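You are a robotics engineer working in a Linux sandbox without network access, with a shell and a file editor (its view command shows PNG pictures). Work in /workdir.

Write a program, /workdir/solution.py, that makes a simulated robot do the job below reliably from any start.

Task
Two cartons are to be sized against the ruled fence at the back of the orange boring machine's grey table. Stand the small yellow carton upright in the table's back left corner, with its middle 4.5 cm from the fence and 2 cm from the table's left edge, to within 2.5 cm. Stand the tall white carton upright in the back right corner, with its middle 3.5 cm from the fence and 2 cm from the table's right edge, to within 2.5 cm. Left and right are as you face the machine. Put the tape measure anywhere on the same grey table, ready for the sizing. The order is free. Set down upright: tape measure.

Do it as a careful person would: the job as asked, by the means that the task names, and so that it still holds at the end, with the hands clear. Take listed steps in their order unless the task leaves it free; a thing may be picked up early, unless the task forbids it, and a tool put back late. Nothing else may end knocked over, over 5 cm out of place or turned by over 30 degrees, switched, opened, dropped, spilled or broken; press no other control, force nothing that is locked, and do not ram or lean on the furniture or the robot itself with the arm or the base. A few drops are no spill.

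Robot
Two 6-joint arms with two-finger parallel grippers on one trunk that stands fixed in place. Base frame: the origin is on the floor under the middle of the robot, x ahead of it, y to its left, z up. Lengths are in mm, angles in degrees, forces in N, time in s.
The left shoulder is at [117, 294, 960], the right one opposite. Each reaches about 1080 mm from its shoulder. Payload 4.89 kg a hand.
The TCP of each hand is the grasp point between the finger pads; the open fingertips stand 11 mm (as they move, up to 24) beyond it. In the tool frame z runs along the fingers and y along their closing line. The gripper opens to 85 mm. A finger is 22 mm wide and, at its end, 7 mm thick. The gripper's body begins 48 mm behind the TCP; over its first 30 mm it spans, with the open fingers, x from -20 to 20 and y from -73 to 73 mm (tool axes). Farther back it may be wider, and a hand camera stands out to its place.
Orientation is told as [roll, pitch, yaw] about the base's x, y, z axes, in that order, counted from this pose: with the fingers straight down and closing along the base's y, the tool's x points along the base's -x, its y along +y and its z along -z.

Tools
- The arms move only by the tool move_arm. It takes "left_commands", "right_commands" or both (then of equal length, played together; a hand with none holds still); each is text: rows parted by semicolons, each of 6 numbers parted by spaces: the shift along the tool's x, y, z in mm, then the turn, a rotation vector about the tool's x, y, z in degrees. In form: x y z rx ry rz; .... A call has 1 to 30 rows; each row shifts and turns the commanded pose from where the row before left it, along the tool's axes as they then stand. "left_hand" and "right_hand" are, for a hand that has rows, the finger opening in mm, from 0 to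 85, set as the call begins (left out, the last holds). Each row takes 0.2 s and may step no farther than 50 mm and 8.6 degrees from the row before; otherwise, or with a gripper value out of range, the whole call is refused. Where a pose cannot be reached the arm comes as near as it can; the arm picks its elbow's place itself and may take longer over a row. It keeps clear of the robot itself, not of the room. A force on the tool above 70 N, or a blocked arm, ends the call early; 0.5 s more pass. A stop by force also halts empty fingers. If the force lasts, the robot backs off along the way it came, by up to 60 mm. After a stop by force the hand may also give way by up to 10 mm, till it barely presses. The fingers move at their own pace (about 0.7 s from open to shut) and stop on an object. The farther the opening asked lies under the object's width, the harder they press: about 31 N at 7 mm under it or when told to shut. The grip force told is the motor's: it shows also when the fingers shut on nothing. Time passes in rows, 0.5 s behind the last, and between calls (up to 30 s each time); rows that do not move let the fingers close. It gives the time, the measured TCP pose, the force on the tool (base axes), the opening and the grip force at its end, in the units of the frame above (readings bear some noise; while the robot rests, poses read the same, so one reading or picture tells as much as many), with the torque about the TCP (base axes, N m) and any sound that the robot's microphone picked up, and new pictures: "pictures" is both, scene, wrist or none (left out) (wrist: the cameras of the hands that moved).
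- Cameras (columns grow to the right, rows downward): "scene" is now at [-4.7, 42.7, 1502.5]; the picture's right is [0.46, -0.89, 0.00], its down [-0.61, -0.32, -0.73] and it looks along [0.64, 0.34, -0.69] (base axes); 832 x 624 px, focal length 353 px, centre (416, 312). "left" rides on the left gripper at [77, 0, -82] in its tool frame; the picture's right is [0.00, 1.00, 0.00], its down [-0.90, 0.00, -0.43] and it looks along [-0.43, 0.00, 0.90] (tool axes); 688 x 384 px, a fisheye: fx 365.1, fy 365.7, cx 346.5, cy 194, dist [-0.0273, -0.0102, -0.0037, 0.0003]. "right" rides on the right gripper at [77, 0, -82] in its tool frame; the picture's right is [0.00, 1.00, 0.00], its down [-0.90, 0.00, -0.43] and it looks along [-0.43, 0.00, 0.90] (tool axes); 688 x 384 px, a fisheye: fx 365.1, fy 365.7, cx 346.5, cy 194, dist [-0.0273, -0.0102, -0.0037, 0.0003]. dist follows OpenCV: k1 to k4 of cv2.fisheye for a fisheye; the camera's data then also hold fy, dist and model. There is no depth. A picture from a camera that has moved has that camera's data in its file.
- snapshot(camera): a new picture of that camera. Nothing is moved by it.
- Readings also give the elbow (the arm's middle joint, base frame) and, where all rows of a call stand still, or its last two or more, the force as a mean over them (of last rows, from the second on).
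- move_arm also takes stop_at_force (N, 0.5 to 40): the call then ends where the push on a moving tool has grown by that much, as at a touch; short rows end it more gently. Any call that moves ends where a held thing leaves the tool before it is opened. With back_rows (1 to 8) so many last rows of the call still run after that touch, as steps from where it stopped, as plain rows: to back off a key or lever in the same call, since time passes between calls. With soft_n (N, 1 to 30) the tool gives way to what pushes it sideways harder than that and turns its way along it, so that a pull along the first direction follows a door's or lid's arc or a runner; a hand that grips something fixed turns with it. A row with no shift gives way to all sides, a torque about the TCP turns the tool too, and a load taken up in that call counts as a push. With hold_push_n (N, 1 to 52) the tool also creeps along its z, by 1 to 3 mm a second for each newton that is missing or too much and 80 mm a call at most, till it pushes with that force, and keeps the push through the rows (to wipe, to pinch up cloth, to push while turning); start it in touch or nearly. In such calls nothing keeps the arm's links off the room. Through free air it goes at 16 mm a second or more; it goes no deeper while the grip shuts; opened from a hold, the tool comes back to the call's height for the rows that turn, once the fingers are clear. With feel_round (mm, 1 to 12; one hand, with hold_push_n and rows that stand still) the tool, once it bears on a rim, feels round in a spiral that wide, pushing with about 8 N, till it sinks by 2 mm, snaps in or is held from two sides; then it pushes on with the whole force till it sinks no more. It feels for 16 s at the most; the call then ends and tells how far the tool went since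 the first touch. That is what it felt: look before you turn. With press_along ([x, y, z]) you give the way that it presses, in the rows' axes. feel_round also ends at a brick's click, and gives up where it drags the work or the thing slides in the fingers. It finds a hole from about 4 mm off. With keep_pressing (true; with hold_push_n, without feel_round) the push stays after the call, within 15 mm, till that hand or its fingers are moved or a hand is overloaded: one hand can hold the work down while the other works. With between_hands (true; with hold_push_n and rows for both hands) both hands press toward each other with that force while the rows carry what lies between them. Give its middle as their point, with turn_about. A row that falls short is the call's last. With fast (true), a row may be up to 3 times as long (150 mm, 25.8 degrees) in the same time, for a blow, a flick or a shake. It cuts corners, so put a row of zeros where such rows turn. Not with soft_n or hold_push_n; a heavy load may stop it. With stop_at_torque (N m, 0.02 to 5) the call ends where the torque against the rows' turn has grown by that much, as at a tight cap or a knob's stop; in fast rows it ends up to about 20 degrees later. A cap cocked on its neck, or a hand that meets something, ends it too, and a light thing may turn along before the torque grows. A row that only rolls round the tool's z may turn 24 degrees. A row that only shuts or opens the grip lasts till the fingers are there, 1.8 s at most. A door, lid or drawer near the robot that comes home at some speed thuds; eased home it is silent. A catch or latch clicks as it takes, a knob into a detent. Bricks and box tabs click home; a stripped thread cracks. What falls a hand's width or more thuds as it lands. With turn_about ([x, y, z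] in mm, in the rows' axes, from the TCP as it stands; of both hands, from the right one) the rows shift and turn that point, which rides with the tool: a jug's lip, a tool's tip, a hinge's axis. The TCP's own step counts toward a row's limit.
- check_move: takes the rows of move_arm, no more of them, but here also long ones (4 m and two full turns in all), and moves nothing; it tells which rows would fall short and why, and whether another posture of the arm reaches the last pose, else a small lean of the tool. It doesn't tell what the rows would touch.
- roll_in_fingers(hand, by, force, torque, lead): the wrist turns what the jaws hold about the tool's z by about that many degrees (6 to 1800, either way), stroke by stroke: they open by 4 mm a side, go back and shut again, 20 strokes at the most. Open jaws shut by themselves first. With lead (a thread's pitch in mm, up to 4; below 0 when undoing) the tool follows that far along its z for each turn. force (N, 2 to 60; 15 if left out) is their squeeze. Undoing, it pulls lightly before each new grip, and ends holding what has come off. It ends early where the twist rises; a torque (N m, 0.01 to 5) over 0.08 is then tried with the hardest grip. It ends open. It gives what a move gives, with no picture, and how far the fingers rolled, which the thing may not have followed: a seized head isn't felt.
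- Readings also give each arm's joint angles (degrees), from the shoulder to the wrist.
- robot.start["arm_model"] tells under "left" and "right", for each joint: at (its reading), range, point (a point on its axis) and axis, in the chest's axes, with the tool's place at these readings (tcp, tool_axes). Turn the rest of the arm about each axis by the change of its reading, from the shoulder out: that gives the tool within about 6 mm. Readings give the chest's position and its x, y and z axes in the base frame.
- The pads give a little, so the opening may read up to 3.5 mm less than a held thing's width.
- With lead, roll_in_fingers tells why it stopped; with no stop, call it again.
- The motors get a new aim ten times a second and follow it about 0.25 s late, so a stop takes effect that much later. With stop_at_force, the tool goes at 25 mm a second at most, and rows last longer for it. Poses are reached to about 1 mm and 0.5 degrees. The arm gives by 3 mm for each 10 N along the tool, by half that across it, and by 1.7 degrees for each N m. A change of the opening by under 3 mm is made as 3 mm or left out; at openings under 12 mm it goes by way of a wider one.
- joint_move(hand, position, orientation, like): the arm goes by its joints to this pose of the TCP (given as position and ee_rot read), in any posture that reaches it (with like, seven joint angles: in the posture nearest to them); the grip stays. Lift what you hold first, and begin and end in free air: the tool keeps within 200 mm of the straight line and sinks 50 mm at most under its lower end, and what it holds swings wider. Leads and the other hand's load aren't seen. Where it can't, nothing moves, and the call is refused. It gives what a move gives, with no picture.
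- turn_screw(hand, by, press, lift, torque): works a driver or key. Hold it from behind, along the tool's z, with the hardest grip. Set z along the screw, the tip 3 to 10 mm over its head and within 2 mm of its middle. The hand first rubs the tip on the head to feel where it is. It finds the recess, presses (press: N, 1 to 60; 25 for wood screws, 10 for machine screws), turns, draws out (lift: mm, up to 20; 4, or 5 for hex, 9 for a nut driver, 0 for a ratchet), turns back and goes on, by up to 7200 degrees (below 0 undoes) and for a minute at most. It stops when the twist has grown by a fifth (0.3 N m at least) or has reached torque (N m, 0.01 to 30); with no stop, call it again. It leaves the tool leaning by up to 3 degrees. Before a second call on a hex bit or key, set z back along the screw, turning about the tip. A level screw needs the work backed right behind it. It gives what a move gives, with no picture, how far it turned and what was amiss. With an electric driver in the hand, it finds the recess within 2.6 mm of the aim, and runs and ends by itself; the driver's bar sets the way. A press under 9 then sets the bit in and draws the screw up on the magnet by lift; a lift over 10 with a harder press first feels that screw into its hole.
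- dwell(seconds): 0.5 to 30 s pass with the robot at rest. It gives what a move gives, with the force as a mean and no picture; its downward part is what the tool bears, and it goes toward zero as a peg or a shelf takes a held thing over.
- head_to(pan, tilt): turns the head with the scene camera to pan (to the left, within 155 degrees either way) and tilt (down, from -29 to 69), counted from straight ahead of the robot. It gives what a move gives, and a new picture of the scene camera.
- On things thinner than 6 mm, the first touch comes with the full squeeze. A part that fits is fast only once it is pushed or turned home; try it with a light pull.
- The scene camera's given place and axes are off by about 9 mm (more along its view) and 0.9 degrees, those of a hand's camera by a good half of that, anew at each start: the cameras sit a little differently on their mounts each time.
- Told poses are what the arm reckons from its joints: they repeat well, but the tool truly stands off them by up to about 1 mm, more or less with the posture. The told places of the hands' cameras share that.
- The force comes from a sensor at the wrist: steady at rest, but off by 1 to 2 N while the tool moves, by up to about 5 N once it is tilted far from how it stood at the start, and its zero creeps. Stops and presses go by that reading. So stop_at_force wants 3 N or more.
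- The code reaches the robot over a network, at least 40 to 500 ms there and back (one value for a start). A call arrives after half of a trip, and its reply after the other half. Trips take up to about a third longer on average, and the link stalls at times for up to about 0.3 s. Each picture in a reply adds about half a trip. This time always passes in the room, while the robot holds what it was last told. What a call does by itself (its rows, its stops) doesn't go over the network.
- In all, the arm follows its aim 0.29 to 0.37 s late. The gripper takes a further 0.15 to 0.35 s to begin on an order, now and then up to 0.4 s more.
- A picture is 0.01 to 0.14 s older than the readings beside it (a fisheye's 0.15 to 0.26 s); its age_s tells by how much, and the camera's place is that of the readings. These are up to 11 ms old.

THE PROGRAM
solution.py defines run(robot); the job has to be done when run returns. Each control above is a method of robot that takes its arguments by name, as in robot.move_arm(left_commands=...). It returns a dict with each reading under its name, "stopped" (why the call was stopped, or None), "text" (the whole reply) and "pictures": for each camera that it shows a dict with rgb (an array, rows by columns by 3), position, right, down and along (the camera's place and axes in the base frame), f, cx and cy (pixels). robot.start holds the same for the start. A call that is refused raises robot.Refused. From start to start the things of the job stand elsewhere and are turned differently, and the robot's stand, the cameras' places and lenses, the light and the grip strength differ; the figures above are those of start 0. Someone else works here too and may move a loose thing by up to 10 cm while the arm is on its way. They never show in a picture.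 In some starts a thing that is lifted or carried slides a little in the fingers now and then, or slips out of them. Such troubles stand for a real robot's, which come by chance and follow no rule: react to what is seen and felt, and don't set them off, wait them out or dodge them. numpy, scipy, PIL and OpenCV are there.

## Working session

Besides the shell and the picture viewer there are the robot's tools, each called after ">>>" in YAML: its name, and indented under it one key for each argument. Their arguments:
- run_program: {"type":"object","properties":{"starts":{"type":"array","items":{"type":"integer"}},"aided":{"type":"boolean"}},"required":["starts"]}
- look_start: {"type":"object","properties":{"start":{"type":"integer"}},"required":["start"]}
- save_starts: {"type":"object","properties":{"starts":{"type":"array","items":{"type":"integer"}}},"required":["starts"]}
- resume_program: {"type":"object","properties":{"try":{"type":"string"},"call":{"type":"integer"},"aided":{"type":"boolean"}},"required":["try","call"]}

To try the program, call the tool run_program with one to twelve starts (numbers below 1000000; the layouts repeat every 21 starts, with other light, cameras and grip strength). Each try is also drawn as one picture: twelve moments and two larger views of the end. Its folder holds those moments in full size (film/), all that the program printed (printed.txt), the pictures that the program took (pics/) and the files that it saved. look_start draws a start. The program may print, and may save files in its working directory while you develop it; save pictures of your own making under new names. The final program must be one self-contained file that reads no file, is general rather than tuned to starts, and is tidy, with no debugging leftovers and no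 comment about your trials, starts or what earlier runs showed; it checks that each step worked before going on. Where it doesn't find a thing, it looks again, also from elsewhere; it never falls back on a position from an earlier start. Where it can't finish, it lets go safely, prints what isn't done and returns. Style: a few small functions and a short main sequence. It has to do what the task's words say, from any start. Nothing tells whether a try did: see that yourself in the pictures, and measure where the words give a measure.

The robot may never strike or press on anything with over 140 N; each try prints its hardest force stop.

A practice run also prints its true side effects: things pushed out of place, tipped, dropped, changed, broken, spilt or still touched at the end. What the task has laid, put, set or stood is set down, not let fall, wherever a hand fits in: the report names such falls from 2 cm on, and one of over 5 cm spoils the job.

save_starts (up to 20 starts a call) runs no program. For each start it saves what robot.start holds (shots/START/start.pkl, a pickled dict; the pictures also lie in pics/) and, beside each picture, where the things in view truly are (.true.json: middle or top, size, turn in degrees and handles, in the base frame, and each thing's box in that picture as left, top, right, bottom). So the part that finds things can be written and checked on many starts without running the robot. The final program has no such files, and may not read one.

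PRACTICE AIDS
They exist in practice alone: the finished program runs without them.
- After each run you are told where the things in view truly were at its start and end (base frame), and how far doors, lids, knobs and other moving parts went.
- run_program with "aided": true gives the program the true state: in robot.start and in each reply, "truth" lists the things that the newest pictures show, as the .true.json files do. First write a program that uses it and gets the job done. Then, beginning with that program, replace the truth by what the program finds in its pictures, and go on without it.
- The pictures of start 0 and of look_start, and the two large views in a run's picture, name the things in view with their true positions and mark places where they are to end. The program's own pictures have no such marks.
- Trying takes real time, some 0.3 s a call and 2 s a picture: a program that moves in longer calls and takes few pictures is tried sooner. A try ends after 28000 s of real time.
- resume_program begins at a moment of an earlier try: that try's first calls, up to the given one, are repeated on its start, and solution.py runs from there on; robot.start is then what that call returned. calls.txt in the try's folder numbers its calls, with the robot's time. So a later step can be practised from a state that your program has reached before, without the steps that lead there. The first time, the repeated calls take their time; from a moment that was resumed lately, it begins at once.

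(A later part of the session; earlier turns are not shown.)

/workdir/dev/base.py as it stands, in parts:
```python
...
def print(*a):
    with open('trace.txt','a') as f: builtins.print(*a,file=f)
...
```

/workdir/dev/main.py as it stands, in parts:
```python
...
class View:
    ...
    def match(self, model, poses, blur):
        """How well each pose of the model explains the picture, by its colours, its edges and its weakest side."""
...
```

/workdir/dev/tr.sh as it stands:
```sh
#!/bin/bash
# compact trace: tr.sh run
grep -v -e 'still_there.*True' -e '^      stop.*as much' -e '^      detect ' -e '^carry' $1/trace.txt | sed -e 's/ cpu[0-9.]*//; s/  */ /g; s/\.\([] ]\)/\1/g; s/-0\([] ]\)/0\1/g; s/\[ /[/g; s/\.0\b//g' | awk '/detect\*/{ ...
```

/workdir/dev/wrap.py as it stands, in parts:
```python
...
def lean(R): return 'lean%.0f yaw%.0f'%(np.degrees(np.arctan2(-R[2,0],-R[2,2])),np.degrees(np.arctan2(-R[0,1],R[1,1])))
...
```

>>> run_program:
  starts: [5,9,26,30,22,38,21,23]
  aided: true

```text
start 5: the program ran to its end; ended at 244 s after 94 calls; force stops 0; side effects: none; picture: runs/015_start5/film.png
truly, at the start (base frame, mm): bouillon box middle [668.0, 640.0, 896.0], turned 180.0 degrees; hinge borer table top [910.0, 300.0, 900.0], turned -90.0 degrees; sash stop box middle [637.0, 486.0, 927.0], turned 180.0 degrees; tape measure middle [635.0, 321.0, 893.0], turned -141.0 degrees
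truly, at the end (base frame, mm): bouillon box middle [980.0, 557.0, 936.0], turned 180.0 degrees; hinge borer table top [910.0, 300.0, 900.0], turned -90.0 degrees; sash stop box middle [989.0, 43.0, 967.0], turned 180.0 degrees; tape measure middle [841.0, 199.0, 933.0], turned -180.0 degrees; cherry cleat middle [675.0, -360.0, 907.0], turned -86.0 degrees; maple cleat middle [675.0, -360.0, 888.0], turned -88.0 degrees; oak cleat middle [675.0, -360.0, 869.0], turned -90.0 degrees; drill press power switch middle [849.0, -345.0, 1262.0], turned to -0.0 degrees (shut 0.0, open 50.0); hinge borer power switch middle [909.0, 250.0, 1167.0], turned to -0.0 degrees (shut 0.0, open 50.0)
truly, parts that move: hinge borer power switch turns from 0 (shut) to 50 (open) degrees: -0 at the start, -0 to -0 on the way, -0 at the end; hinge borer quill slides from 0 (shut) to 92 (open) mm: -0 at the start, -0 to -0 on the way, -0 at the end; hinge borer bit turns from 0 (shut) to 360 (open) degrees: 0 at the start, 0 to 0 on the way, 0 at the end; hinge borer lever turns from 0 (shut) to 65 (open) degrees: -0 at the start, -0 to -0 on the way, -0 at the end; hinge borer left fence stop slides from 0 (shut) to 140 (open) mm: 55 at the start, 55 to 55 on the way, 55 at the end; hinge borer right fence stop slides from 0 (shut) to 140 (open) mm: 55 at the start, 55 to 55 on the way, 55 at the end; butt hinges drawer slides from 0 (shut) to 360 (open) mm: 0 at the start, 0 to 0 on the way, 0 at the end; drill press power switch turns from 0 (shut) to 50 (open) degrees: -0 at the start, -0 to -0 on the way, -0 at the end
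The white carton stands in its place.
The tape measure stands in its place.
The yellow carton stands in its place.

start 9: the program ran to its end; ended at 311 s after 124 calls; force stops 0; side effects: none; picture: runs/015_start9/film.png
truly, at the start (base frame, mm): bouillon box middle [620.0, 253.0, 896.0], turned 180.0 degrees; hinge borer table top [910.0, 250.0, 900.0], turned -90.0 degrees; sash stop box middle [610.0, 34.0, 927.0], turned 180.0 degrees; tape measure middle [630.0, 165.0, 893.0], turned -49.0 degrees; hinge borer power switch middle [909.0, 200.0, 1167.0], turned to -0.0 degrees (shut 0.0, open 50.0)
truly, at the end (base frame, mm): bouillon box middle [980.0, 507.0, 936.0], turned 180.0 degrees; hinge borer table top [910.0, 250.0, 900.0], turned -90.0 degrees; sash stop box middle [989.0, -6.0, 967.0], turned -180.0 degrees; tape measure middle [839.0, 150.0, 933.0], turned 0.0 degrees; cherry cleat middle [675.0, -410.0, 907.0], turned -86.0 degrees; maple cleat middle [675.0, -410.0, 888.0], turned -88.0 degrees; oak cleat middle [675.0, -410.0, 869.0], turned -90.0 degrees; drill press power switch middle [849.0, -395.0, 1262.0], turned to -0.0 degrees (shut 0.0, open 50.0)
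truly, parts that move: hinge borer power switch turns from 0 (shut) to 50 (open) degrees: -0 at the start, -0 to -0 on the way, -0 at the end; drill press power switch turns from 0 (shut) to 50 (open) degrees: -0 at the start, -0 to -0 on the way, -0 at the end; hinge borer quill slides from 0 (shut) to 92 (open) mm: -0 at the start, -0 to -0 on the way, -0 at the end; hinge borer bit turns from 0 (shut) to 360 (open) degrees: 0 at the start, 0 to 0 on the way, 0 at the end; hinge borer lever turns from 0 (shut) to 65 (open) degrees: -0 at the start, -0 to -0 on the way, -0 at the end; hinge borer left fence stop slides from 0 (shut) to 140 (open) mm: 55 at the start, 55 to 55 on the way, 55 at the end; hinge borer right fence stop slides from 0 (shut) to 140 (open) mm: 55 at the start, 55 to 55 on the way, 55 at the end; butt hinges drawer slides from 0 (shut) to 360 (open) mm: 0 at the start, 0 to 0 on the way, 0 at the end
The white carton stands in its place.
The tape measure stands in its place.
The yellow carton stands in its place.

start 26: the program ran to its end; ended at 313 s after 122 calls; force stops 0; side effects: none; picture: runs/015_start26/film.png
truly, at the start (base frame, mm): bouillon box middle [668.0, 640.0, 896.0], turned -180.0 degrees; hinge borer table top [910.0, 300.0, 900.0], turned -90.0 degrees; sash stop box middle [637.0, 486.0, 927.0], turned -180.0 degrees; tape measure middle [635.0, 321.0, 893.0], turned -141.0 degrees; shop rag middle [747.0, -62.0, 861.0], its own corners [[637.0, 53.0, 861.0], [615.0, -144.0, 861.0], [850.0, -172.0, 861.0], [874.0, 26.0, 860.0]], 100% lying open
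truly, at the end (base frame, mm): bouillon box middle [979.0, 560.0, 936.0], turned -180.0 degrees; hinge borer table top [910.0, 300.0, 900.0], turned -90.0 degrees; sash stop box middle [991.0, 44.0, 967.0], turned -180.0 degrees; tape measure middle [841.0, 200.0, 933.0], turned 0.0 degrees; cherry cleat middle [675.0, -360.0, 907.0], turned -86.0 degrees; maple cleat middle [675.0, -360.0, 888.0], turned -88.0 degrees; oak cleat middle [675.0, -360.0, 869.0], turned -90.0 degrees; drill press power switch middle [849.0, -345.0, 1262.0], turned to -0.0 degrees (shut 0.0, open 50.0); hinge borer power switch middle [909.0, 250.0, 1167.0], turned to -0.0 degrees (shut 0.0, open 50.0)
truly, parts that move: hinge borer power switch turns from 0 (shut) to 50 (open) degrees: -0 at the start, -0 to -0 on the way, -0 at the end; hinge borer quill slides from 0 (shut) to 92 (open) mm: -0 at the start, -0 to -0 on the way, -0 at the end; hinge borer bit turns from 0 (shut) to 360 (open) degrees: 0 at the start, 0 to 0 on the way, 0 at the end; hinge borer lever turns from 0 (shut) to 65 (open) degrees: -0 at the start, -0 to -0 on the way, -0 at the end; hinge borer left fence stop slides from 0 (shut) to 140 (open) mm: 55 at the start, 55 to 55 on the way, 55 at the end; hinge borer right fence stop slides from 0 (shut) to 140 (open) mm: 55 at the start, 55 to 55 on the way, 55 at the end; butt hinges drawer slides from 0 (shut) to 360 (open) mm: 0 at the start, 0 to 0 on the way, 0 at the end; drill press bit turns from 0 (shut) to 360 (open) degrees: 0 at the start, 0 to 0 on the way, 0 at the end
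The white carton stands in its place.
The tape measure stands in its place.
The yellow carton stands in its place.

start 30: the program ran to its end; ended at 218 s after 89 calls; force stops 0; side effects: none; picture: runs/015_start30/film.png
truly, at the start (base frame, mm): bouillon box middle [620.0, 253.0, 896.0], turned -180.0 degrees; hinge borer table top [910.0, 250.0, 900.0], turned -90.0 degrees; sash stop box middle [610.0, 34.0, 927.0], turned -180.0 degrees; tape measure middle [630.0, 165.0, 893.0], turned -49.0 degrees; hinge borer power switch middle [909.0, 200.0, 1167.0], turned to -0.0 degrees (shut 0.0, open 50.0)
truly, at the end (base frame, mm): bouillon box middle [979.0, 509.0, 936.0], turned -180.0 degrees; hinge borer table top [910.0, 250.0, 900.0], turned -90.0 degrees; sash stop box middle [991.0, -5.0, 967.0], turned -180.0 degrees; tape measure middle [841.0, 151.0, 933.0], turned 0.0 degrees; cherry cleat middle [675.0, -410.0, 907.0], turned -86.0 degrees; maple cleat middle [675.0, -410.0, 888.0], turned -88.0 degrees; oak cleat middle [675.0, -410.0, 869.0], turned -90.0 degrees; drill press power switch middle [849.0, -395.0, 1262.0], turned to -0.0 degrees (shut 0.0, open 50.0)
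truly, parts that move: hinge borer power switch turns from 0 (shut) to 50 (open) degrees: -0 at the start, -0 to -0 on the way, -0 at the end; drill press power switch turns from 0 (shut) to 50 (open) degrees: -0 at the start, -0 to -0 on the way, -0 at the end; hinge borer quill slides from 0 (shut) to 92 (open) mm: -0 at the start, -0 to -0 on the way, -0 at the end; hinge borer bit turns from 0 (shut) to 360 (open) degrees: 0 at the start, 0 to 0 on the way, 0 at the end; hinge borer lever turns from 0 (shut) to 65 (open) degrees: -0 at the start, -0 to -0 on the way, -0 at the end; hinge borer left fence stop slides from 0 (shut) to 140 (open) mm: 55 at the start, 55 to 55 on the way, 55 at the end; hinge borer right fence stop slides from 0 (shut) to 140 (open) mm: 55 at the start, 55 to 55 on the way, 55 at the end; butt hinges drawer slides from 0 (shut) to 360 (open) mm: 0 at the start, 0 to 0 on the way, 0 at the end
The white carton stands in its place.
The tape measure stands in its place.
The yellow carton stands in its place.

start 22: the program ran to its end; ended at 223 s after 94 calls; force stops 0; side effects: none; picture: runs/015_start22/film.png
truly, at the start (base frame, mm): bouillon box middle [625.0, 282.0, 896.0], turned -180.0 degrees; hinge borer table top [910.0, 250.0, 900.0], turned -90.0 degrees; sash stop box middle [620.0, 91.0, 927.0], turned -180.0 degrees; tape measure middle [622.0, 184.0, 893.0], turned 63.0 degrees; hinge borer power switch middle [909.0, 200.0, 1167.0], turned to -0.0 degrees (shut 0.0, open 50.0); hinge borer quill middle [985.0, 250.0, 1140.0], slid to -0.0 (shut 0.0, open 92.0); hinge borer bit middle [985.0, 250.0, 1055.0], turned to 0.0 degrees (shut 0.0, open 360.0)
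truly, at the end (base frame, mm): bouillon box middle [978.0, 510.0, 936.0], turned -180.0 degrees; hinge borer table top [910.0, 250.0, 900.0], turned -90.0 degrees; sash stop box middle [992.0, -4.0, 967.0], turned -179.0 degrees; tape measure middle [839.0, 150.0, 933.0], turned 0.0 degrees; cherry cleat middle [675.0, -410.0, 907.0], turned -86.0 degrees; maple cleat middle [675.0, -410.0, 888.0], turned -88.0 degrees; oak cleat middle [675.0, -410.0, 869.0], turned -90.0 degrees; drill press power switch middle [849.0, -395.0, 1262.0], turned to -0.0 degrees (shut 0.0, open 50.0)
truly, parts that move: hinge borer power switch turns from 0 (shut) to 50 (open) degrees: -0 at the start, -0 to -0 on the way, -0 at the end; hinge borer quill slides from 0 (shut) to 92 (open) mm: -0 at the start, -0 to -0 on the way, -0 at the end; hinge borer bit turns from 0 (shut) to 360 (open) degrees: 0 at the start, 0 to 0 on the way, 0 at the end; hinge borer lever turns from 0 (shut) to 65 (open) degrees: -0 at the start, -0 to -0 on the way, -0 at the end; hinge borer left fence stop slides from 0 (shut) to 140 (open) mm: 55 at the start, 55 to 55 on the way, 55 at the end; hinge borer right fence stop slides from 0 (shut) to 140 (open) mm: 55 at the start, 55 to 55 on the way, 55 at the end; drill press power switch turns from 0 (shut) to 50 (open) degrees: -0 at the start, -0 to -0 on the way, -0 at the end; butt hinges drawer slides from 0 (shut) to 360 (open) mm: 0 at the start, 0 to 0 on the way, 0 at the end
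The white carton stands in its place.
The tape measure stands in its place.
The yellow carton stands in its place.

start 38: the program ran to its end; ended at 1368 s after 544 calls; force stops 0; side effects: tape measure was let fall 3 cm into its place; picture: runs/015_start38/film.png
truly, at the start (base frame, mm): bouillon box middle [807.0, 711.0, 896.0], turned 180.0 degrees; hinge borer table top [910.0, 250.0, 900.0], turned -90.0 degrees; sash stop box middle [640.0, 230.0, 927.0], turned 180.0 degrees; tape measure middle [726.0, 561.0, 893.0], turned -6.0 degrees; shop rag middle [747.0, -112.0, 861.0], its own corners [[637.0, 3.0, 861.0], [615.0, -195.0, 861.0], [850.0, -222.0, 861.0], [874.0, -24.0, 860.0]], 100% lying open
truly, at the end (base frame, mm): bouillon box middle [980.0, 509.0, 936.0], turned -180.0 degrees; hinge borer table top [910.0, 250.0, 900.0], turned -90.0 degrees; sash stop box middle [991.0, -4.0, 967.0], turned -179.0 degrees; tape measure middle [737.0, 568.0, 893.0], turned -7.0 degrees; cherry cleat middle [675.0, -410.0, 907.0], turned -86.0 degrees; maple cleat middle [675.0, -410.0, 888.0], turned -88.0 degrees; oak cleat middle [675.0, -410.0, 869.0], turned -90.0 degrees
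truly, parts that move: hinge borer power switch turns from 0 (shut) to 50 (open) degrees: -0 at the start, -0 to -0 on the way, -0 at the end; hinge borer quill slides from 0 (shut) to 92 (open) mm: -0 at the start, -0 to -0 on the way, -0 at the end; hinge borer bit turns from 0 (shut) to 360 (open) degrees: 0 at the start, 0 to 0 on the way, 0 at the end; hinge borer lever turns from 0 (shut) to 65 (open) degrees: -0 at the start, -0 to -0 on the way, -0 at the end; hinge borer left fence stop slides from 0 (shut) to 140 (open) mm: 55 at the start, 55 to 55 on the way, 55 at the end; hinge borer right fence stop slides from 0 (shut) to 140 (open) mm: 55 at the start, 55 to 55 on the way, 55 at the end; drill press power switch turns from 0 (shut) to 50 (open) degrees: -0 at the start, -0 to -0 on the way, -0 at the end; butt hinges drawer slides from 0 (shut) to 360 (open) mm: 0 at the start, 0 to 0 on the way, 0 at the end
The white carton stands in its place.
Not done: the tape measure.
The yellow carton stands in its place.

start 21: the program ran to its end; ended at 326 s after 133 calls; force stops 0; side effects: none; picture: runs/015_start21/film.png
truly, at the start (base frame, mm): bouillon box middle [623.0, 483.0, 896.0], turned 180.0 degrees; hinge borer table top [910.0, 250.0, 900.0], turned -90.0 degrees; sash stop box middle [617.0, 107.0, 927.0], turned 180.0 degrees; tape measure middle [633.0, 226.0, 893.0], turned -64.0 degrees; shop rag middle [747.0, -112.0, 861.0], its own corners [[637.0, 3.0, 861.0], [615.0, -195.0, 861.0], [850.0, -222.0, 861.0], [874.0, -24.0, 860.0]], 100% lying open; cherry cleat middle [675.0, -410.0, 907.0], turned -86.0 degrees; maple cleat middle [675.0, -410.0, 888.0], turned -88.0 degrees; oak cleat middle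 [675.0, -410.0, 869.0], turned -90.0 degrees
truly, at the end (base frame, mm): bouillon box middle [982.0, 508.0, 936.0], turned 180.0 degrees; hinge borer table top [910.0, 250.0, 900.0], turned -90.0 degrees; sash stop box middle [989.0, -6.0, 967.0], turned 180.0 degrees; tape measure middle [840.0, 150.0, 933.0], turned 180.0 degrees; cherry cleat middle [675.0, -410.0, 907.0], turned -86.0 degrees; maple cleat middle [675.0, -410.0, 888.0], turned -88.0 degrees; oak cleat middle [675.0, -410.0, 869.0], turned -90.0 degrees; drill press power switch middle [849.0, -395.0, 1262.0], turned to -0.0 degrees (shut 0.0, open 50.0)
truly, parts that move: hinge borer power switch turns from 0 (shut) to 50 (open) degrees: -0 at the start, -0 to -0 on the way, -0 at the end; hinge borer quill slides from 0 (shut) to 92 (open) mm: -0 at the start, -0 to -0 on the way, -0 at the end; hinge borer bit turns from 0 (shut) to 360 (open) degrees: 0 at the start, 0 to 0 on the way, 0 at the end; hinge borer lever turns from 0 (shut) to 65 (open) degrees: -0 at the start, -0 to -0 on the way, -0 at the end; hinge borer left fence stop slides from 0 (shut) to 140 (open) mm: 55 at the start, 55 to 55 on the way, 55 at the end; hinge borer right fence stop slides from 0 (shut) to 140 (open) mm: 55 at the start, 55 to 55 on the way, 55 at the end; drill press power switch turns from 0 (shut) to 50 (open) degrees: -0 at the start, -0 to -0 on the way, -0 at the end; butt hinges drawer slides from 0 (shut) to 360 (open) mm: 0 at the start, 0 to 0 on the way, 0 at the end
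The white carton stands in its place.
The tape measure stands in its place.
The yellow carton stands in its place.

start 23: the program ran to its end; ended at 233 s after 79 calls; force stops 0; side effects: none; picture: runs/015_start23/film.png
truly, at the start (base frame, mm): bouillon box middle [671.0, 705.0, 896.0], turned 180.0 degrees; hinge borer table top [910.0, 250.0, 900.0], turned -90.0 degrees; sash stop box middle [612.0, 159.0, 927.0], turned 180.0 degrees; tape measure middle [617.0, 375.0, 893.0], turned 103.0 degrees; shop rag middle [747.0, -112.0, 861.0], its own corners [[637.0, 3.0, 861.0], [615.0, -195.0, 861.0], [850.0, -222.0, 861.0], [874.0, -24.0, 860.0]], 100% lying open
truly, at the end (base frame, mm): bouillon box middle [981.0, 508.0, 936.0], turned -180.0 degrees; hinge borer table top [910.0, 250.0, 900.0], turned -90.0 degrees; sash stop box middle [992.0, -6.0, 967.0], turned 180.0 degrees; tape measure middle [841.0, 150.0, 933.0], turned -180.0 degrees; cherry cleat middle [675.0, -410.0, 907.0], turned -86.0 degrees; maple cleat middle [675.0, -410.0, 888.0], turned -88.0 degrees; oak cleat middle [675.0, -410.0, 869.0], turned -90.0 degrees; drill press power switch middle [849.0, -395.0, 1262.0], turned to -0.0 degrees (shut 0.0, open 50.0)
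truly, parts that move: hinge borer power switch turns from 0 (shut) to 50 (open) degrees: -0 at the start, -0 to -0 on the way, -0 at the end; hinge borer quill slides from 0 (shut) to 92 (open) mm: -0 at the start, -0 to -0 on the way, -0 at the end; hinge borer bit turns from 0 (shut) to 360 (open) degrees: 0 at the start, 0 to 0 on the way, 0 at the end; hinge borer lever turns from 0 (shut) to 65 (open) degrees: -0 at the start, -0 to -0 on the way, -0 at the end; hinge borer left fence stop slides from 0 (shut) to 140 (open) mm: 55 at the start, 55 to 55 on the way, 55 at the end; hinge borer right fence stop slides from 0 (shut) to 140 (open) mm: 55 at the start, 55 to 55 on the way, 55 at the end; drill press power switch turns from 0 (shut) to 50 (open) degrees: -0 at the start, -0 to -0 on the way, -0 at the end; butt hinges drawer slides from 0 (shut) to 360 (open) mm: 0 at the start, 0 to 0 on the way, 0 at the end
The white carton stands in its place.
The tape measure stands in its place.
The yellow carton stands in its place.
```

```bash
cd /workdir; dev/tr.sh runs/015_start38 | head -40; echo; dev/tr.sh runs/015_start38 | grep -c pick_up
```

```text
survey #1-9 15s True [1035 251 900] up[0 0 1] yaw0 [-0.2 0.1 0 -1.3 0.2 12.1] [10.3 10.4 10.5]
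white find #9-13 26s True [639 230 928] up[0 0 1] yaw180 TRUE [640 230 927] y180 t0 sc 0.60
white plan #13-14 26s 35 [0 0 54] lean50 yaw0 via [770 130 1063] to [990 -5 1009] up[0 0 1] yaw-180 lean50 yaw0
white pick_up #14-19 48s True 36.4 27.8 TRUE [640 231 928] y-180 t0
 stop 20 49.2 [639.5, 230.4, 1055.1] [-1.1, 0.3, 0.8] stopped in row 5 (left hand): the held thing left the tool; the commanded pose i
white find #22-26 59s True [636 230 928] up[0 0 1] yaw-178 TRUE [637 230 927] y-178 t0 sc 0.63
white plan #26-27 59s 35 [0 0 54] lean50 yaw2 via [770 130 1063] to [990 -5 1009] up[0 0 1] yaw-180 lean50 yaw0
white pick_up #27-32 78s True 36.8 34.2 TRUE [637 230 928] y-178 t0
white set_down #33-34 88s TRUE [991 -5 968] y-179 t1
white find #36-40 97s True [993 -4 968] up[0 0 1] yaw-1 TRUE [991 -4 967] y-179 t0 sc 0.55
tape find #40-44 108s True [728 561 894] up[0 0 1] yaw-6 TRUE [726 561 893] y-6 t1 sc 0.33
tape plan #44-45 108s 32 [0 0 33] lean10 yaw-6 via [745 470 995] to [840 150 962] up[0 0 1] yaw0 lean10 yaw0
tape pick_up #45-50 129s True 32 21 TRUE [726 562 894] y-6 t0
 stop 51 130.1 [729.1, 559.1, 994.3] [-0.8, 0.6, 0.1] stopped in row 5 (left hand): the held thing left the tool; the commanded pose i
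tape find #53-57 138s True [730 563 894] up[0 0 1] yaw-5 TRUE [727 562 893] y-6 t1 sc 0.32
tape plan #57-58 138s 32 [0 0 33] lean10 yaw-5 via [745 470 995] to [840 150 962] up[0 0 1] yaw0 lean10 yaw0
tape pick_up #58-63 166s True 32 21.2 TRUE [727 563 893] y-6 t0
 stop 64 167.8 [732, 544, 995.4] [-0.5, 0.8, 0.6] stopped in row 6 (left hand): the held thing left the tool; the commanded pose i
tape find #66-70 176s True [740 568 894] up[0 0 1] yaw-5 TRUE [737 568 893] y-7 t1 sc 0.32
tape plan #70-71 176s 32 [0 0 15] lean10 yaw-5 via [745 470 995] to [840 150 980] up[0 0 1] yaw0 lean10 yaw0
tape pick_up #71-75 202s False 56.4 0.2 TRUE [737 568 893] y-7 t1
tape find #77-81 210s True [740 568 894] up[0 0 1] yaw-5 TRUE [737 568 893] y-7 t1 sc 0.34
tape plan #81-82 210s 32 [0 0 15] lean10 yaw-5 via [745 470 995] to [840 150 980] up[0 0 1] yaw0 lean10 yaw0
tape pick_up #82-86 227s False 56.4 0.6 TRUE [737 568 893] y-7 t1
tape find #88-92 234s True [740 568 894] up[0 0 1] yaw-5 TRUE [737 568 893] y-7 t1 sc 0.33
tape plan #92-93 234s 32 [0 0 15] lean10 yaw-5 via [745 470 995] to [840 150 980] up[0 0 1] yaw0 lean10 yaw0
tape pick_up #93-97 251s False 56.4 0.2 TRUE [737 568 893] y-7 t1
tape find #99-103 259s True [739 568 894] up[0 0 1] yaw-6 TRUE [737 568 893] y-7 t1 sc 0.35
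tape plan #103-104 259s 32 [0 0 15] lean10 yaw-6 via [745 470 995] to [840 150 980] up[0 0 1] yaw0 lean10 yaw0
tape pick_up #104-108 276s False 56.4 0.4 TRUE [737 568 893] y-7 t1
tape find #110-114 284s True [740 568 894] up[0 0 1] yaw-6 TRUE [737 568 893] y-7 t1 sc 0.35
tape plan #114-115 284s 32 [0 0 15] lean10 yaw-6 via [745 470 995] to [840 150 980] up[0 0 1] yaw0 lean10 yaw0
tape pick_up #115-119 301s False 56 0.2 TRUE [737 568 893] y-7 t1
tape find #121-125 309s True [740 568 894] up[0 0 1] yaw-6 TRUE [737 568 893] y-7 t1 sc 0.35
tape plan #125-126 309s 32 [0 0 15] lean10 yaw-6 via [745 470 995] to [840 150 980] up[0 0 1] yaw0 lean10 yaw0
tape pick_up #126-130 325s False 56 0.4 TRUE [737 568 893] y-7 t1
tape find #132-136 333s True [740 568 894] up[0 0 1] yaw-6 TRUE [737 568 893] y-7 t1 sc 0.35
tape plan #136-137 333s 32 [0 0 15] lean10 yaw-6 via [745 470 995] to [840 150 980] up[0 0 1] yaw0 lean10 yaw0
tape pick_up #137-141 350s False 56.4 0.1 TRUE [737 568 893] y-7 t1
tape find #143-147 358s True [739 568 894] up[0 0 1] yaw-5 TRUE [737 568 893] y-7 t1 sc 0.32

44
```

```bash
cd /workdir; for s in 9 26 21; do echo == $s; dev/tr.sh runs/015_start$s 150 | grep -v -e plan | head -22; done
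```

```text
== 9
survey #1-9 16s True [1035 249 900] up[0 0 1] yaw0 [0.5 0.3 0.3 -2.2 -0.1 5 ] [14.5 14 13.3]
white find #9-13 27s True [610 33 928] up[0 0 1] yaw180 TRUE [610 34 927] y180 t0 sc 0.64
white pick_up #24-29 52s True 37.4 25.7 TRUE [610 34 928] y-180 t0
white set_down #30-31 62s TRUE [989 -6 968] y-180 t0
white find #33-37 72s True [990 -8 968] up[0 0 1] yaw-2 TRUE [989 -6 967] y-180 t0 sc 0.47
tape find #37-41 83s True [631 165 894] up[0 0 1] yaw129 TRUE [630 165 893] y-49 t1 sc 0.34
tape pick_up #42-47 104s True 32 16.4 TRUE [631 165 893] y-52 t0
tape set_down #48-49 113s TRUE [840 150 934] y0 t0
tape find #51-55 122s True [841 149 934] up[0 0 1] yaw0 TRUE [839 150 933] y0 t1 sc 0.54
yellow find #55-59 134s True [620 252 896] up[0 0 1] yaw180 TRUE [620 253 896] y180 t0 sc 0.54
yellow pick_up #62-67 154s True 23.8 13.6 TRUE [620 251 896] y179 t0
 stop 68 159.2 [898, 418.8, 999.7] [-1.2, -0.7, -0.4] stopped in row 24 (left hand): the held thing left the tool; the commanded pose 
yellow find #70-78 180s True [859 368 936] up[0 0 1] yaw180 TRUE [860 369 936] y180 t0 sc 0.48 0.47
yellow pick_up #79-84 200s True 23.8 13.9 TRUE [860 367 936] y179 t0
 stop 85 206 [976.7, 503.7, 999.4] [-1.3, -0.3, 0.1] stopped in row 26 (left hand): the held thing left the tool; the commanded pose 
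 SHORT ['left hand out of reach, approached as far as the arm can: row 4 (row 4: joint 3 at its end (1 is at the shoulder); short by 16 mm and 0 degre
yellow find #87-95 227s True [934 454 936] up[0 0 1] yaw-180 TRUE [934 455 936] y180 t0 sc 0.45 0.41
yellow pick_up #98-103 247s True 23.8 14 TRUE [934 455 936] y-180 t0
yellow set_down #104-105 254s TRUE [980 507 936] y180 t0
yellow find #107-111 264s True [981 507 936] up[0 0 1] yaw180 TRUE [980 507 936] y180 t0 sc 0.47
white find #111-115 276s True [990 -8 968] up[0 0 1] yaw0 TRUE [989 -6 967] y-180 t0 sc 0.48
tape find #115-119 288s True [841 149 934] up[0 0 1] yaw0 TRUE [839 150 933] y0 t1 sc 0.53
== 26
survey #1-9 14s True [1035 298 900] up[0 0 1] yaw0 [0.4 -0.1 0.3 -3.8 0.2 14.2] [9.9 9.7 9.7]
white find #9-13 25s True [637 485 928] up[0 0 1] yaw180 TRUE [637 486 927] y-180 t0 sc 0.66
white pick_up #14-19 45s True 37.2 35.6 TRUE [637 486 928] y180 t0
white set_down #21-22 58s TRUE [991 45 968] y-180 t1
white find #24-28 66s True [992 42 968] up[0 0 1] yaw-1 TRUE [991 44 967] y-180 t0 sc 0.51
tape find #28-32 78s True [635 320 894] up[0 0 1] yaw-141 TRUE [635 321 893] y-141 t1 sc 0.48
tape pick_up #33-38 98s True 31.9 22.5 TRUE [634 322 893] y-141 t0
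 stop 39 102.2 [805.1, 244.4, 994.7] [0.5, 0.6, 0] stopped in row 17 (left hand): the held thing left the tool; the commanded pose 
tape find #41-45 110s True [778 272 916] up[0 -1 0] yaw-118 TRUE [778 274 916] y-117 t90 sc 0.55
tape pick_up #46-51 130s True 67.3 22.5 TRUE [779 274 916] y-118 t90
tape set_down #52-53 136s TRUE [771 321 916] y-180 t89
tape find #55-59 144s True [770 319 916] up[0 -1 0] yaw179 TRUE [771 321 916] y180 t90 sc 0.55
tape pick_up #60-65 164s True 72 21.9 TRUE [771 321 916] y180 t90
tape set_down #66-67 173s TRUE [771 321 934] y-90 t2
tape find #69-73 182s True [770 319 934] up[0 0 1] yaw-88 TRUE [770 320 933] y-90 t1 sc 0.57
tape pick_up #74-79 203s True 31.9 22.2 TRUE [770 320 934] y-89 t0
tape set_down #80-81 212s TRUE [841 200 934] y0 t0
tape find #83-87 220s True [841 199 934] up[0 0 1] yaw1 TRUE [841 200 933] y0 t1 sc 0.53
yellow find #87-91 232s True [668 639 896] up[0 0 1] yaw180 TRUE [668 640 896] y-180 t0 sc 0.51
yellow pick_up #96-101 251s True 23.6 20.9 TRUE [668 640 896] y180 t0
yellow set_down #102-103 260s TRUE [979 560 936] y-180 t0
yellow find #105-109 269s True [980 558 936] up[0 0 1] yaw-180 TRUE [979 560 936] y-180 t0 sc 0.46
== 21
survey #1-9 15s True [1035 250 900] up[0 0 1] yaw0 [0.1 -0.1 -0.1 -0.7 -0.8 7.9] [8.5 8.5 8.6]
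white find #9-13 26s True [617 108 928] up[0 0 1] yaw-180 TRUE [617 107 927] y180 t0 sc 0.56
white pick_up #16-21 47s True 37.7 18.6 TRUE [616 107 928] y180 t0
white set_down #22-23 57s TRUE [989 -6 968] y-180 t1
white find #25-29 66s True [992 -6 968] up[0 0 1] yaw-1 TRUE [989 -6 967] y180 t0 sc 0.44
tape find #29-33 78s True [633 227 894] up[0 0 1] yaw117 TRUE [633 226 893] y-64 t1 sc 0.41
tape pick_up #34-39 99s True 32 17.8 TRUE [633 226 894] y-64 t0
tape set_down #40-41 109s TRUE [839 150 934] y180 t1
tape find #43-47 118s True [841 151 934] up[0 0 1] yaw0 TRUE [840 150 933] y180 t1 sc 0.52
yellow find #47-51 130s True [623 483 896] up[0 0 1] yaw-180 TRUE [623 483 896] y180 t0 sc 0.43
yellow pick_up #54-59 149s True 23.7 12.2 TRUE [623 482 896] y180 t0
 stop 60 153.8 [882.5, 492.1, 999.7] [-0.1, -0.5, -0.1] stopped in row 20 (left hand): the held thing left the tool; the commanded pose 
yellow find #62-70 173s True [817 482 936] up[0 0 1] yaw180 TRUE [817 481 936] y180 t0 sc 0.44 0.43
yellow pick_up #73-78 193s True 23.7 10.8 TRUE [817 481 936] y179 t0
 stop 79 195.7 [934.5, 497.9, 999.7] [0.2, -0.8, 0] stopped in row 11 (left hand): the held thing left the tool; the commanded pose 
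yellow find #81-89 216s True [872 484 936] up[0 0 1] yaw-180 TRUE [873 482 936] y-179 t0 sc 0.42 0.44
yellow pick_up #92-97 236s True 23.7 12 TRUE [873 484 936] y-180 t0
 stop 98 237.5 [908.9, 483, 1000] [0.2, -0.6, 0.1] stopped in row 7 (left hand): the held thing left the tool; the commanded pose i
yellow find #100-104 246s True [872 484 936] up[0 0 1] yaw179 TRUE [874 483 936] y180 t0 sc 0.39
yellow pick_up #107-112 264s True 23.7 10.6 TRUE [874 483 936] y179 t0
yellow set_down #113-114 271s TRUE [982 508 936] y180 t0
yellow find #116-120 281s True [982 509 936] up[0 0 1] yaw179 TRUE [982 508 936] y180 t0 sc 0.44
```

```bash
cd /workdir; sed -n '/tape plan *#70/,/tape find *#88/p' runs/015_start38/trace.txt | cut -c1-200; cat dev/lv2.py; cd dev; python3 lv2.py ../runs/015_start38 1 2>&1 | head -30
```

```text
tape plan              #70-71 176s cpu1.7 32.0 [ 0.  0. 15.] lean10 yaw-5 via [745. 470. 995.] to [840. 150. 980.] up[ 0. -0.  1.] yaw0 lean10 yaw0
tape still_there       #72-73 197s cpu0.2 True TRUE [737. 568. 893.] y-7.0 t1
      stop 75 201.7 [738.8, 567.9, 914.7] [-0.8, 0.0, 1.4] stopped in row 11 (left hand): the force on the tool changed by as much as was a
tape pick_up           #71-75 202s cpu0.2 False 56.4 0.2 TRUE [737. 568. 893.] y-7.0 t1
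      detect white carton 0.31 [998. -15. 968.] up[0. 0. 1.] yaw176
      detect* tape measure 0.34 [740. 568. 894.] up[0. 0. 1.] yaw-5
      detect yellow carton 0.42 [807. 712. 896.] up[0. 0. 1.] yaw-179
tape find              #77-81 210s cpu7.3 True [740. 568. 894.] up[0. 0. 1.] yaw-5 TRUE [737. 568. 893.] y-7.0 t1
tape plan              #81-82 210s cpu1.8 32.0 [ 0.  0. 15.] lean10 yaw-5 via [745. 470. 995.] to [840. 150. 980.] up[-0. -0.  1.] yaw0 lean10 yaw0
tape still_there       #83-84 222s cpu0.2 True TRUE [737. 568. 893.] y-7.0 t1
      stop 86 226.7 [739.1, 567.9, 914.4] [-0.2, 0.3, 1.7] stopped in row 11 (left hand): the force on the tool changed by as much as was a
tape pick_up           #82-86 227s cpu0.3 False 56.4 0.6 TRUE [737. 568. 893.] y-7.0 t1
      detect white carton 0.32 [998. -14. 968.] up[0. 0. 1.] yaw177
      detect* tape measure 0.33 [740. 568. 894.] up[0. 0. 1.] yaw-5
      detect yellow carton 0.40 [807. 713. 896.] up[0. 0. 1.] yaw-179
tape find              #88-92 234s cpu6.6 True [740. 568. 894.] up[0. 0. 1.] yaw-5 TRUE [737. 568. 893.] y-7.0 t1
from bench import *
# usage: lv2.py run thing idx...: zoomed crops round the true thing
L=read('../runs/'+sys.argv[1]); t=things[int(sys.argv[2])]; out=[]
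if len(sys.argv)==3: print(' '.join('%d:%s#%d'%(i,l[0].replace(' ','_'),l[4]['n']) for i,l in enumerate(L))); sys.exit()
for i in map(int,sys.argv[3:]):
    l=L[i]; v=View(l[2],Camera(*l[4]['camera'])); tt=([x for x in l[3] if x['name']==N[t.name]] or [tt])[0]; c=v.pixels(np.array(tt['centre']))
    im=cv2.resize(cv2.getRectSubPix(l[2]['rgb'],(130,170),(float(c.real),float(c.imag))),None,fx=2.4,fy=2.4,interpolation=cv2.INTER_CUBIC)
    im=np.uint8(np.clip(im*np.array(l[4]['camera'][1])*255*1.1,0,255)); cv2.putText(im,'%d t%s'%(i,tt['tilt']),(3,14),0,.5,(255,0,255)); out.append(im)
while len(out)%5: out.append(out[0]*0)
cv2.imwrite('/tmp/a.png',np.vstack([np.hstack(out[i:i+5]) for i in range(0,len(out),5)])[:,:,::-1])
0:survey#3 1:survey#5 2:survey#7 3:survey#9 4:white_find#11 5:white_find#13 6:white_still_there#16 7:white_find#24 8:white_find#26 9:white_still_there#29 10:white_find#38 11:white_find#40 12:tape_find#42 13:tape_find#44 14:tape_still_there#47 15:tape_find#55 16:tape_find#57 17:tape_still_there#60 18:tape_find#68 19:tape_find#70 20:tape_still_there#73 21:tape_find#79 22:tape_find#81 23:tape_still_there#84 24:tape_find#90 25:tape_find#92 26:tape_still_there#95 27:tape_find#101 28:tape_find#103 29:tape_still_there#106 30:tape_find#112 31:tape_find#114 32:tape_still_there#117 33:tape_find#123 34:tape_find#125 35:tape_still_there#128 36:tape_find#134 37:tape_find#136 38:tape_still_there#139 39:tape_find#145 40:tape_find#147 41:tape_still_there#150 42:yellow_find#156 43:yellow_find#158 44:yellow_still_there#163 45:yellow_find#171 46:yellow_find#173 47:yellow_still_there#178 48:yellow_find#187 49:yellow_find#189 50:white_find#191 51:white_find#193 52:tape_find#195 53:tape_find#197 54:tape_still_there#200 55:tape_find#206 56:tape_find#208 57:tape_still_there#211 58:tape_find#217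 59:tape_find#219 60:tape_still_there#222 61:tape_find#228 62:tape_find#230 63:tape_still_there#233 64:tape_find#239 65:tape_find#241 66:tape_still_there#244 67:tape_find#250 68:tape_find#252 69:tape_still_there#255 70:tape_find#261 71:tape_find#263 72:tape_still_there#266 73:tape_find#272 74:tape_find#274 75:tape_still_there#277 76:tape_find#283 77:tape_find#285 78:tape_still_there#288 79:tape_find#294 80:tape_find#296 81:tape_still_there#299 82:yellow_find#305 83:yellow_find#307 84:white_find#309 85:white_find#311 86:tape_find#313 87:tape_find#315 88:tape_still_there#318 89:tape_find#324 90:tape_find#326 91:tape_still_there#329 92:tape_find#335 93:tape_find#337 94:tape_still_there#340 95:tape_find#346 96:tape_find#348 97:tape_still_there#351 98:tape_find#357 99:tape_find#359 100:tape_still_there#362 101:tape_find#368 102:tape_find#370 103:tape_still_there#373 104:tape_find#379 105:tape_find#381 106:tape_still_there#384 107:tape_find#390 108:tape_find#392 109:tape_still_there#395 110:tape_find#401 111:tape_find#403 112:tape_still_there#406 113:tape_find#412 114:tape_find#414 115:tape_still_there#417 116:yellow_find#423 117:yellow_find#425 118:white_find#427 119:white_find#429 120:tape_find#431 121:tape_find#433 122:tape_still_there#436 123:tape_find#442 124:tape_find#444 125:tape_still_there#447 126:tape_find#453 127:tape_find#455 128:tape_still_there#458 129:tape_find#464 130:tape_find#466 131:tape_still_there#469 132:tape_find#475 133:tape_find#477 134:tape_still_there#480 135:tape_find#486 136:tape_find#488 137:tape_still_there#491 138:tape_find#497 139:tape_find#499 140:tape_still_there#502 141:tape_find#508 142:tape_find#510 143:tape_still_there#513 144:tape_find#519 145:tape_find#521 146:tape_still_there#524 147:tape_find#530 148:tape_find#532 149:tape_still_there#535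 150:yellow_find#541 151:yellow_find#543
```

```bash
cd /workdir; cat > dev/slides.py <<'E'
import re,sys,glob
for d in sorted(sum([glob.glob('runs/%s_start*'%r) for r in sys.argv[1:]],[])):
    out=[];stop=None
    for l in open(d+'/trace.txt'):
        m=re.match(r'(\w+) plan .*cpu[\d.]+ ([\d.]+) \[(.*?)\] lean(-?\d+).*to \[(.*?)\] up\[(.*?)\]',l)
        if m:
            name=m[1]; off=[float(x) for x in m[3].split()]; up=[abs(float(x)) for x in m[6].split()]; to=[float(x) for x in m[5].split()]
            size=dict(white=(70,35,135),yellow=(88,24,72),tape=(72,32,67))[name]; h=sum(a*b for a,b in zip(up,size))
        m=re.match(r'\s+stop \d+ [\d.]+ \[(.*?)\]',l)
        if m:
            stop=float(m[1].split(',')[2])
            if 'left the tool' in l: out.append('%s(%d):OUT'%(name[0],off[2]))
        if 'set_down' in l and stop: out.append('%s(%d):%.0f'%(name[0],off[2],stop-(900+h/2+off[2])))
    print(d[5:],' '.join(out))
E
python3 dev/slides.py 015
```

```text
015_start21 w(54):2 t(18):-0 y(12):OUT y(12):OUT y(12):OUT y(12):0
015_start22 w(54):1 t(0):37 y(12):OUT y(12):1
015_start23 w(54):-0 t(0):-1 y(12):2
015_start26 w(54):0 t(6):OUT t(9):1 t(9):-4 t(3):-0 y(18):-1
015_start30 w(54):-0 t(6):-1 y(12):1
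015_start38 w(54):OUT w(54):1 t(33):OUT t(33):OUT y(12):OUT y(12):0
015_start5 w(54):OUT w(54):1 t(0):0 y(18):0
015_start9 w(54):-0 t(9):-0 y(12):OUT y(12):OUT y(12):-1
```

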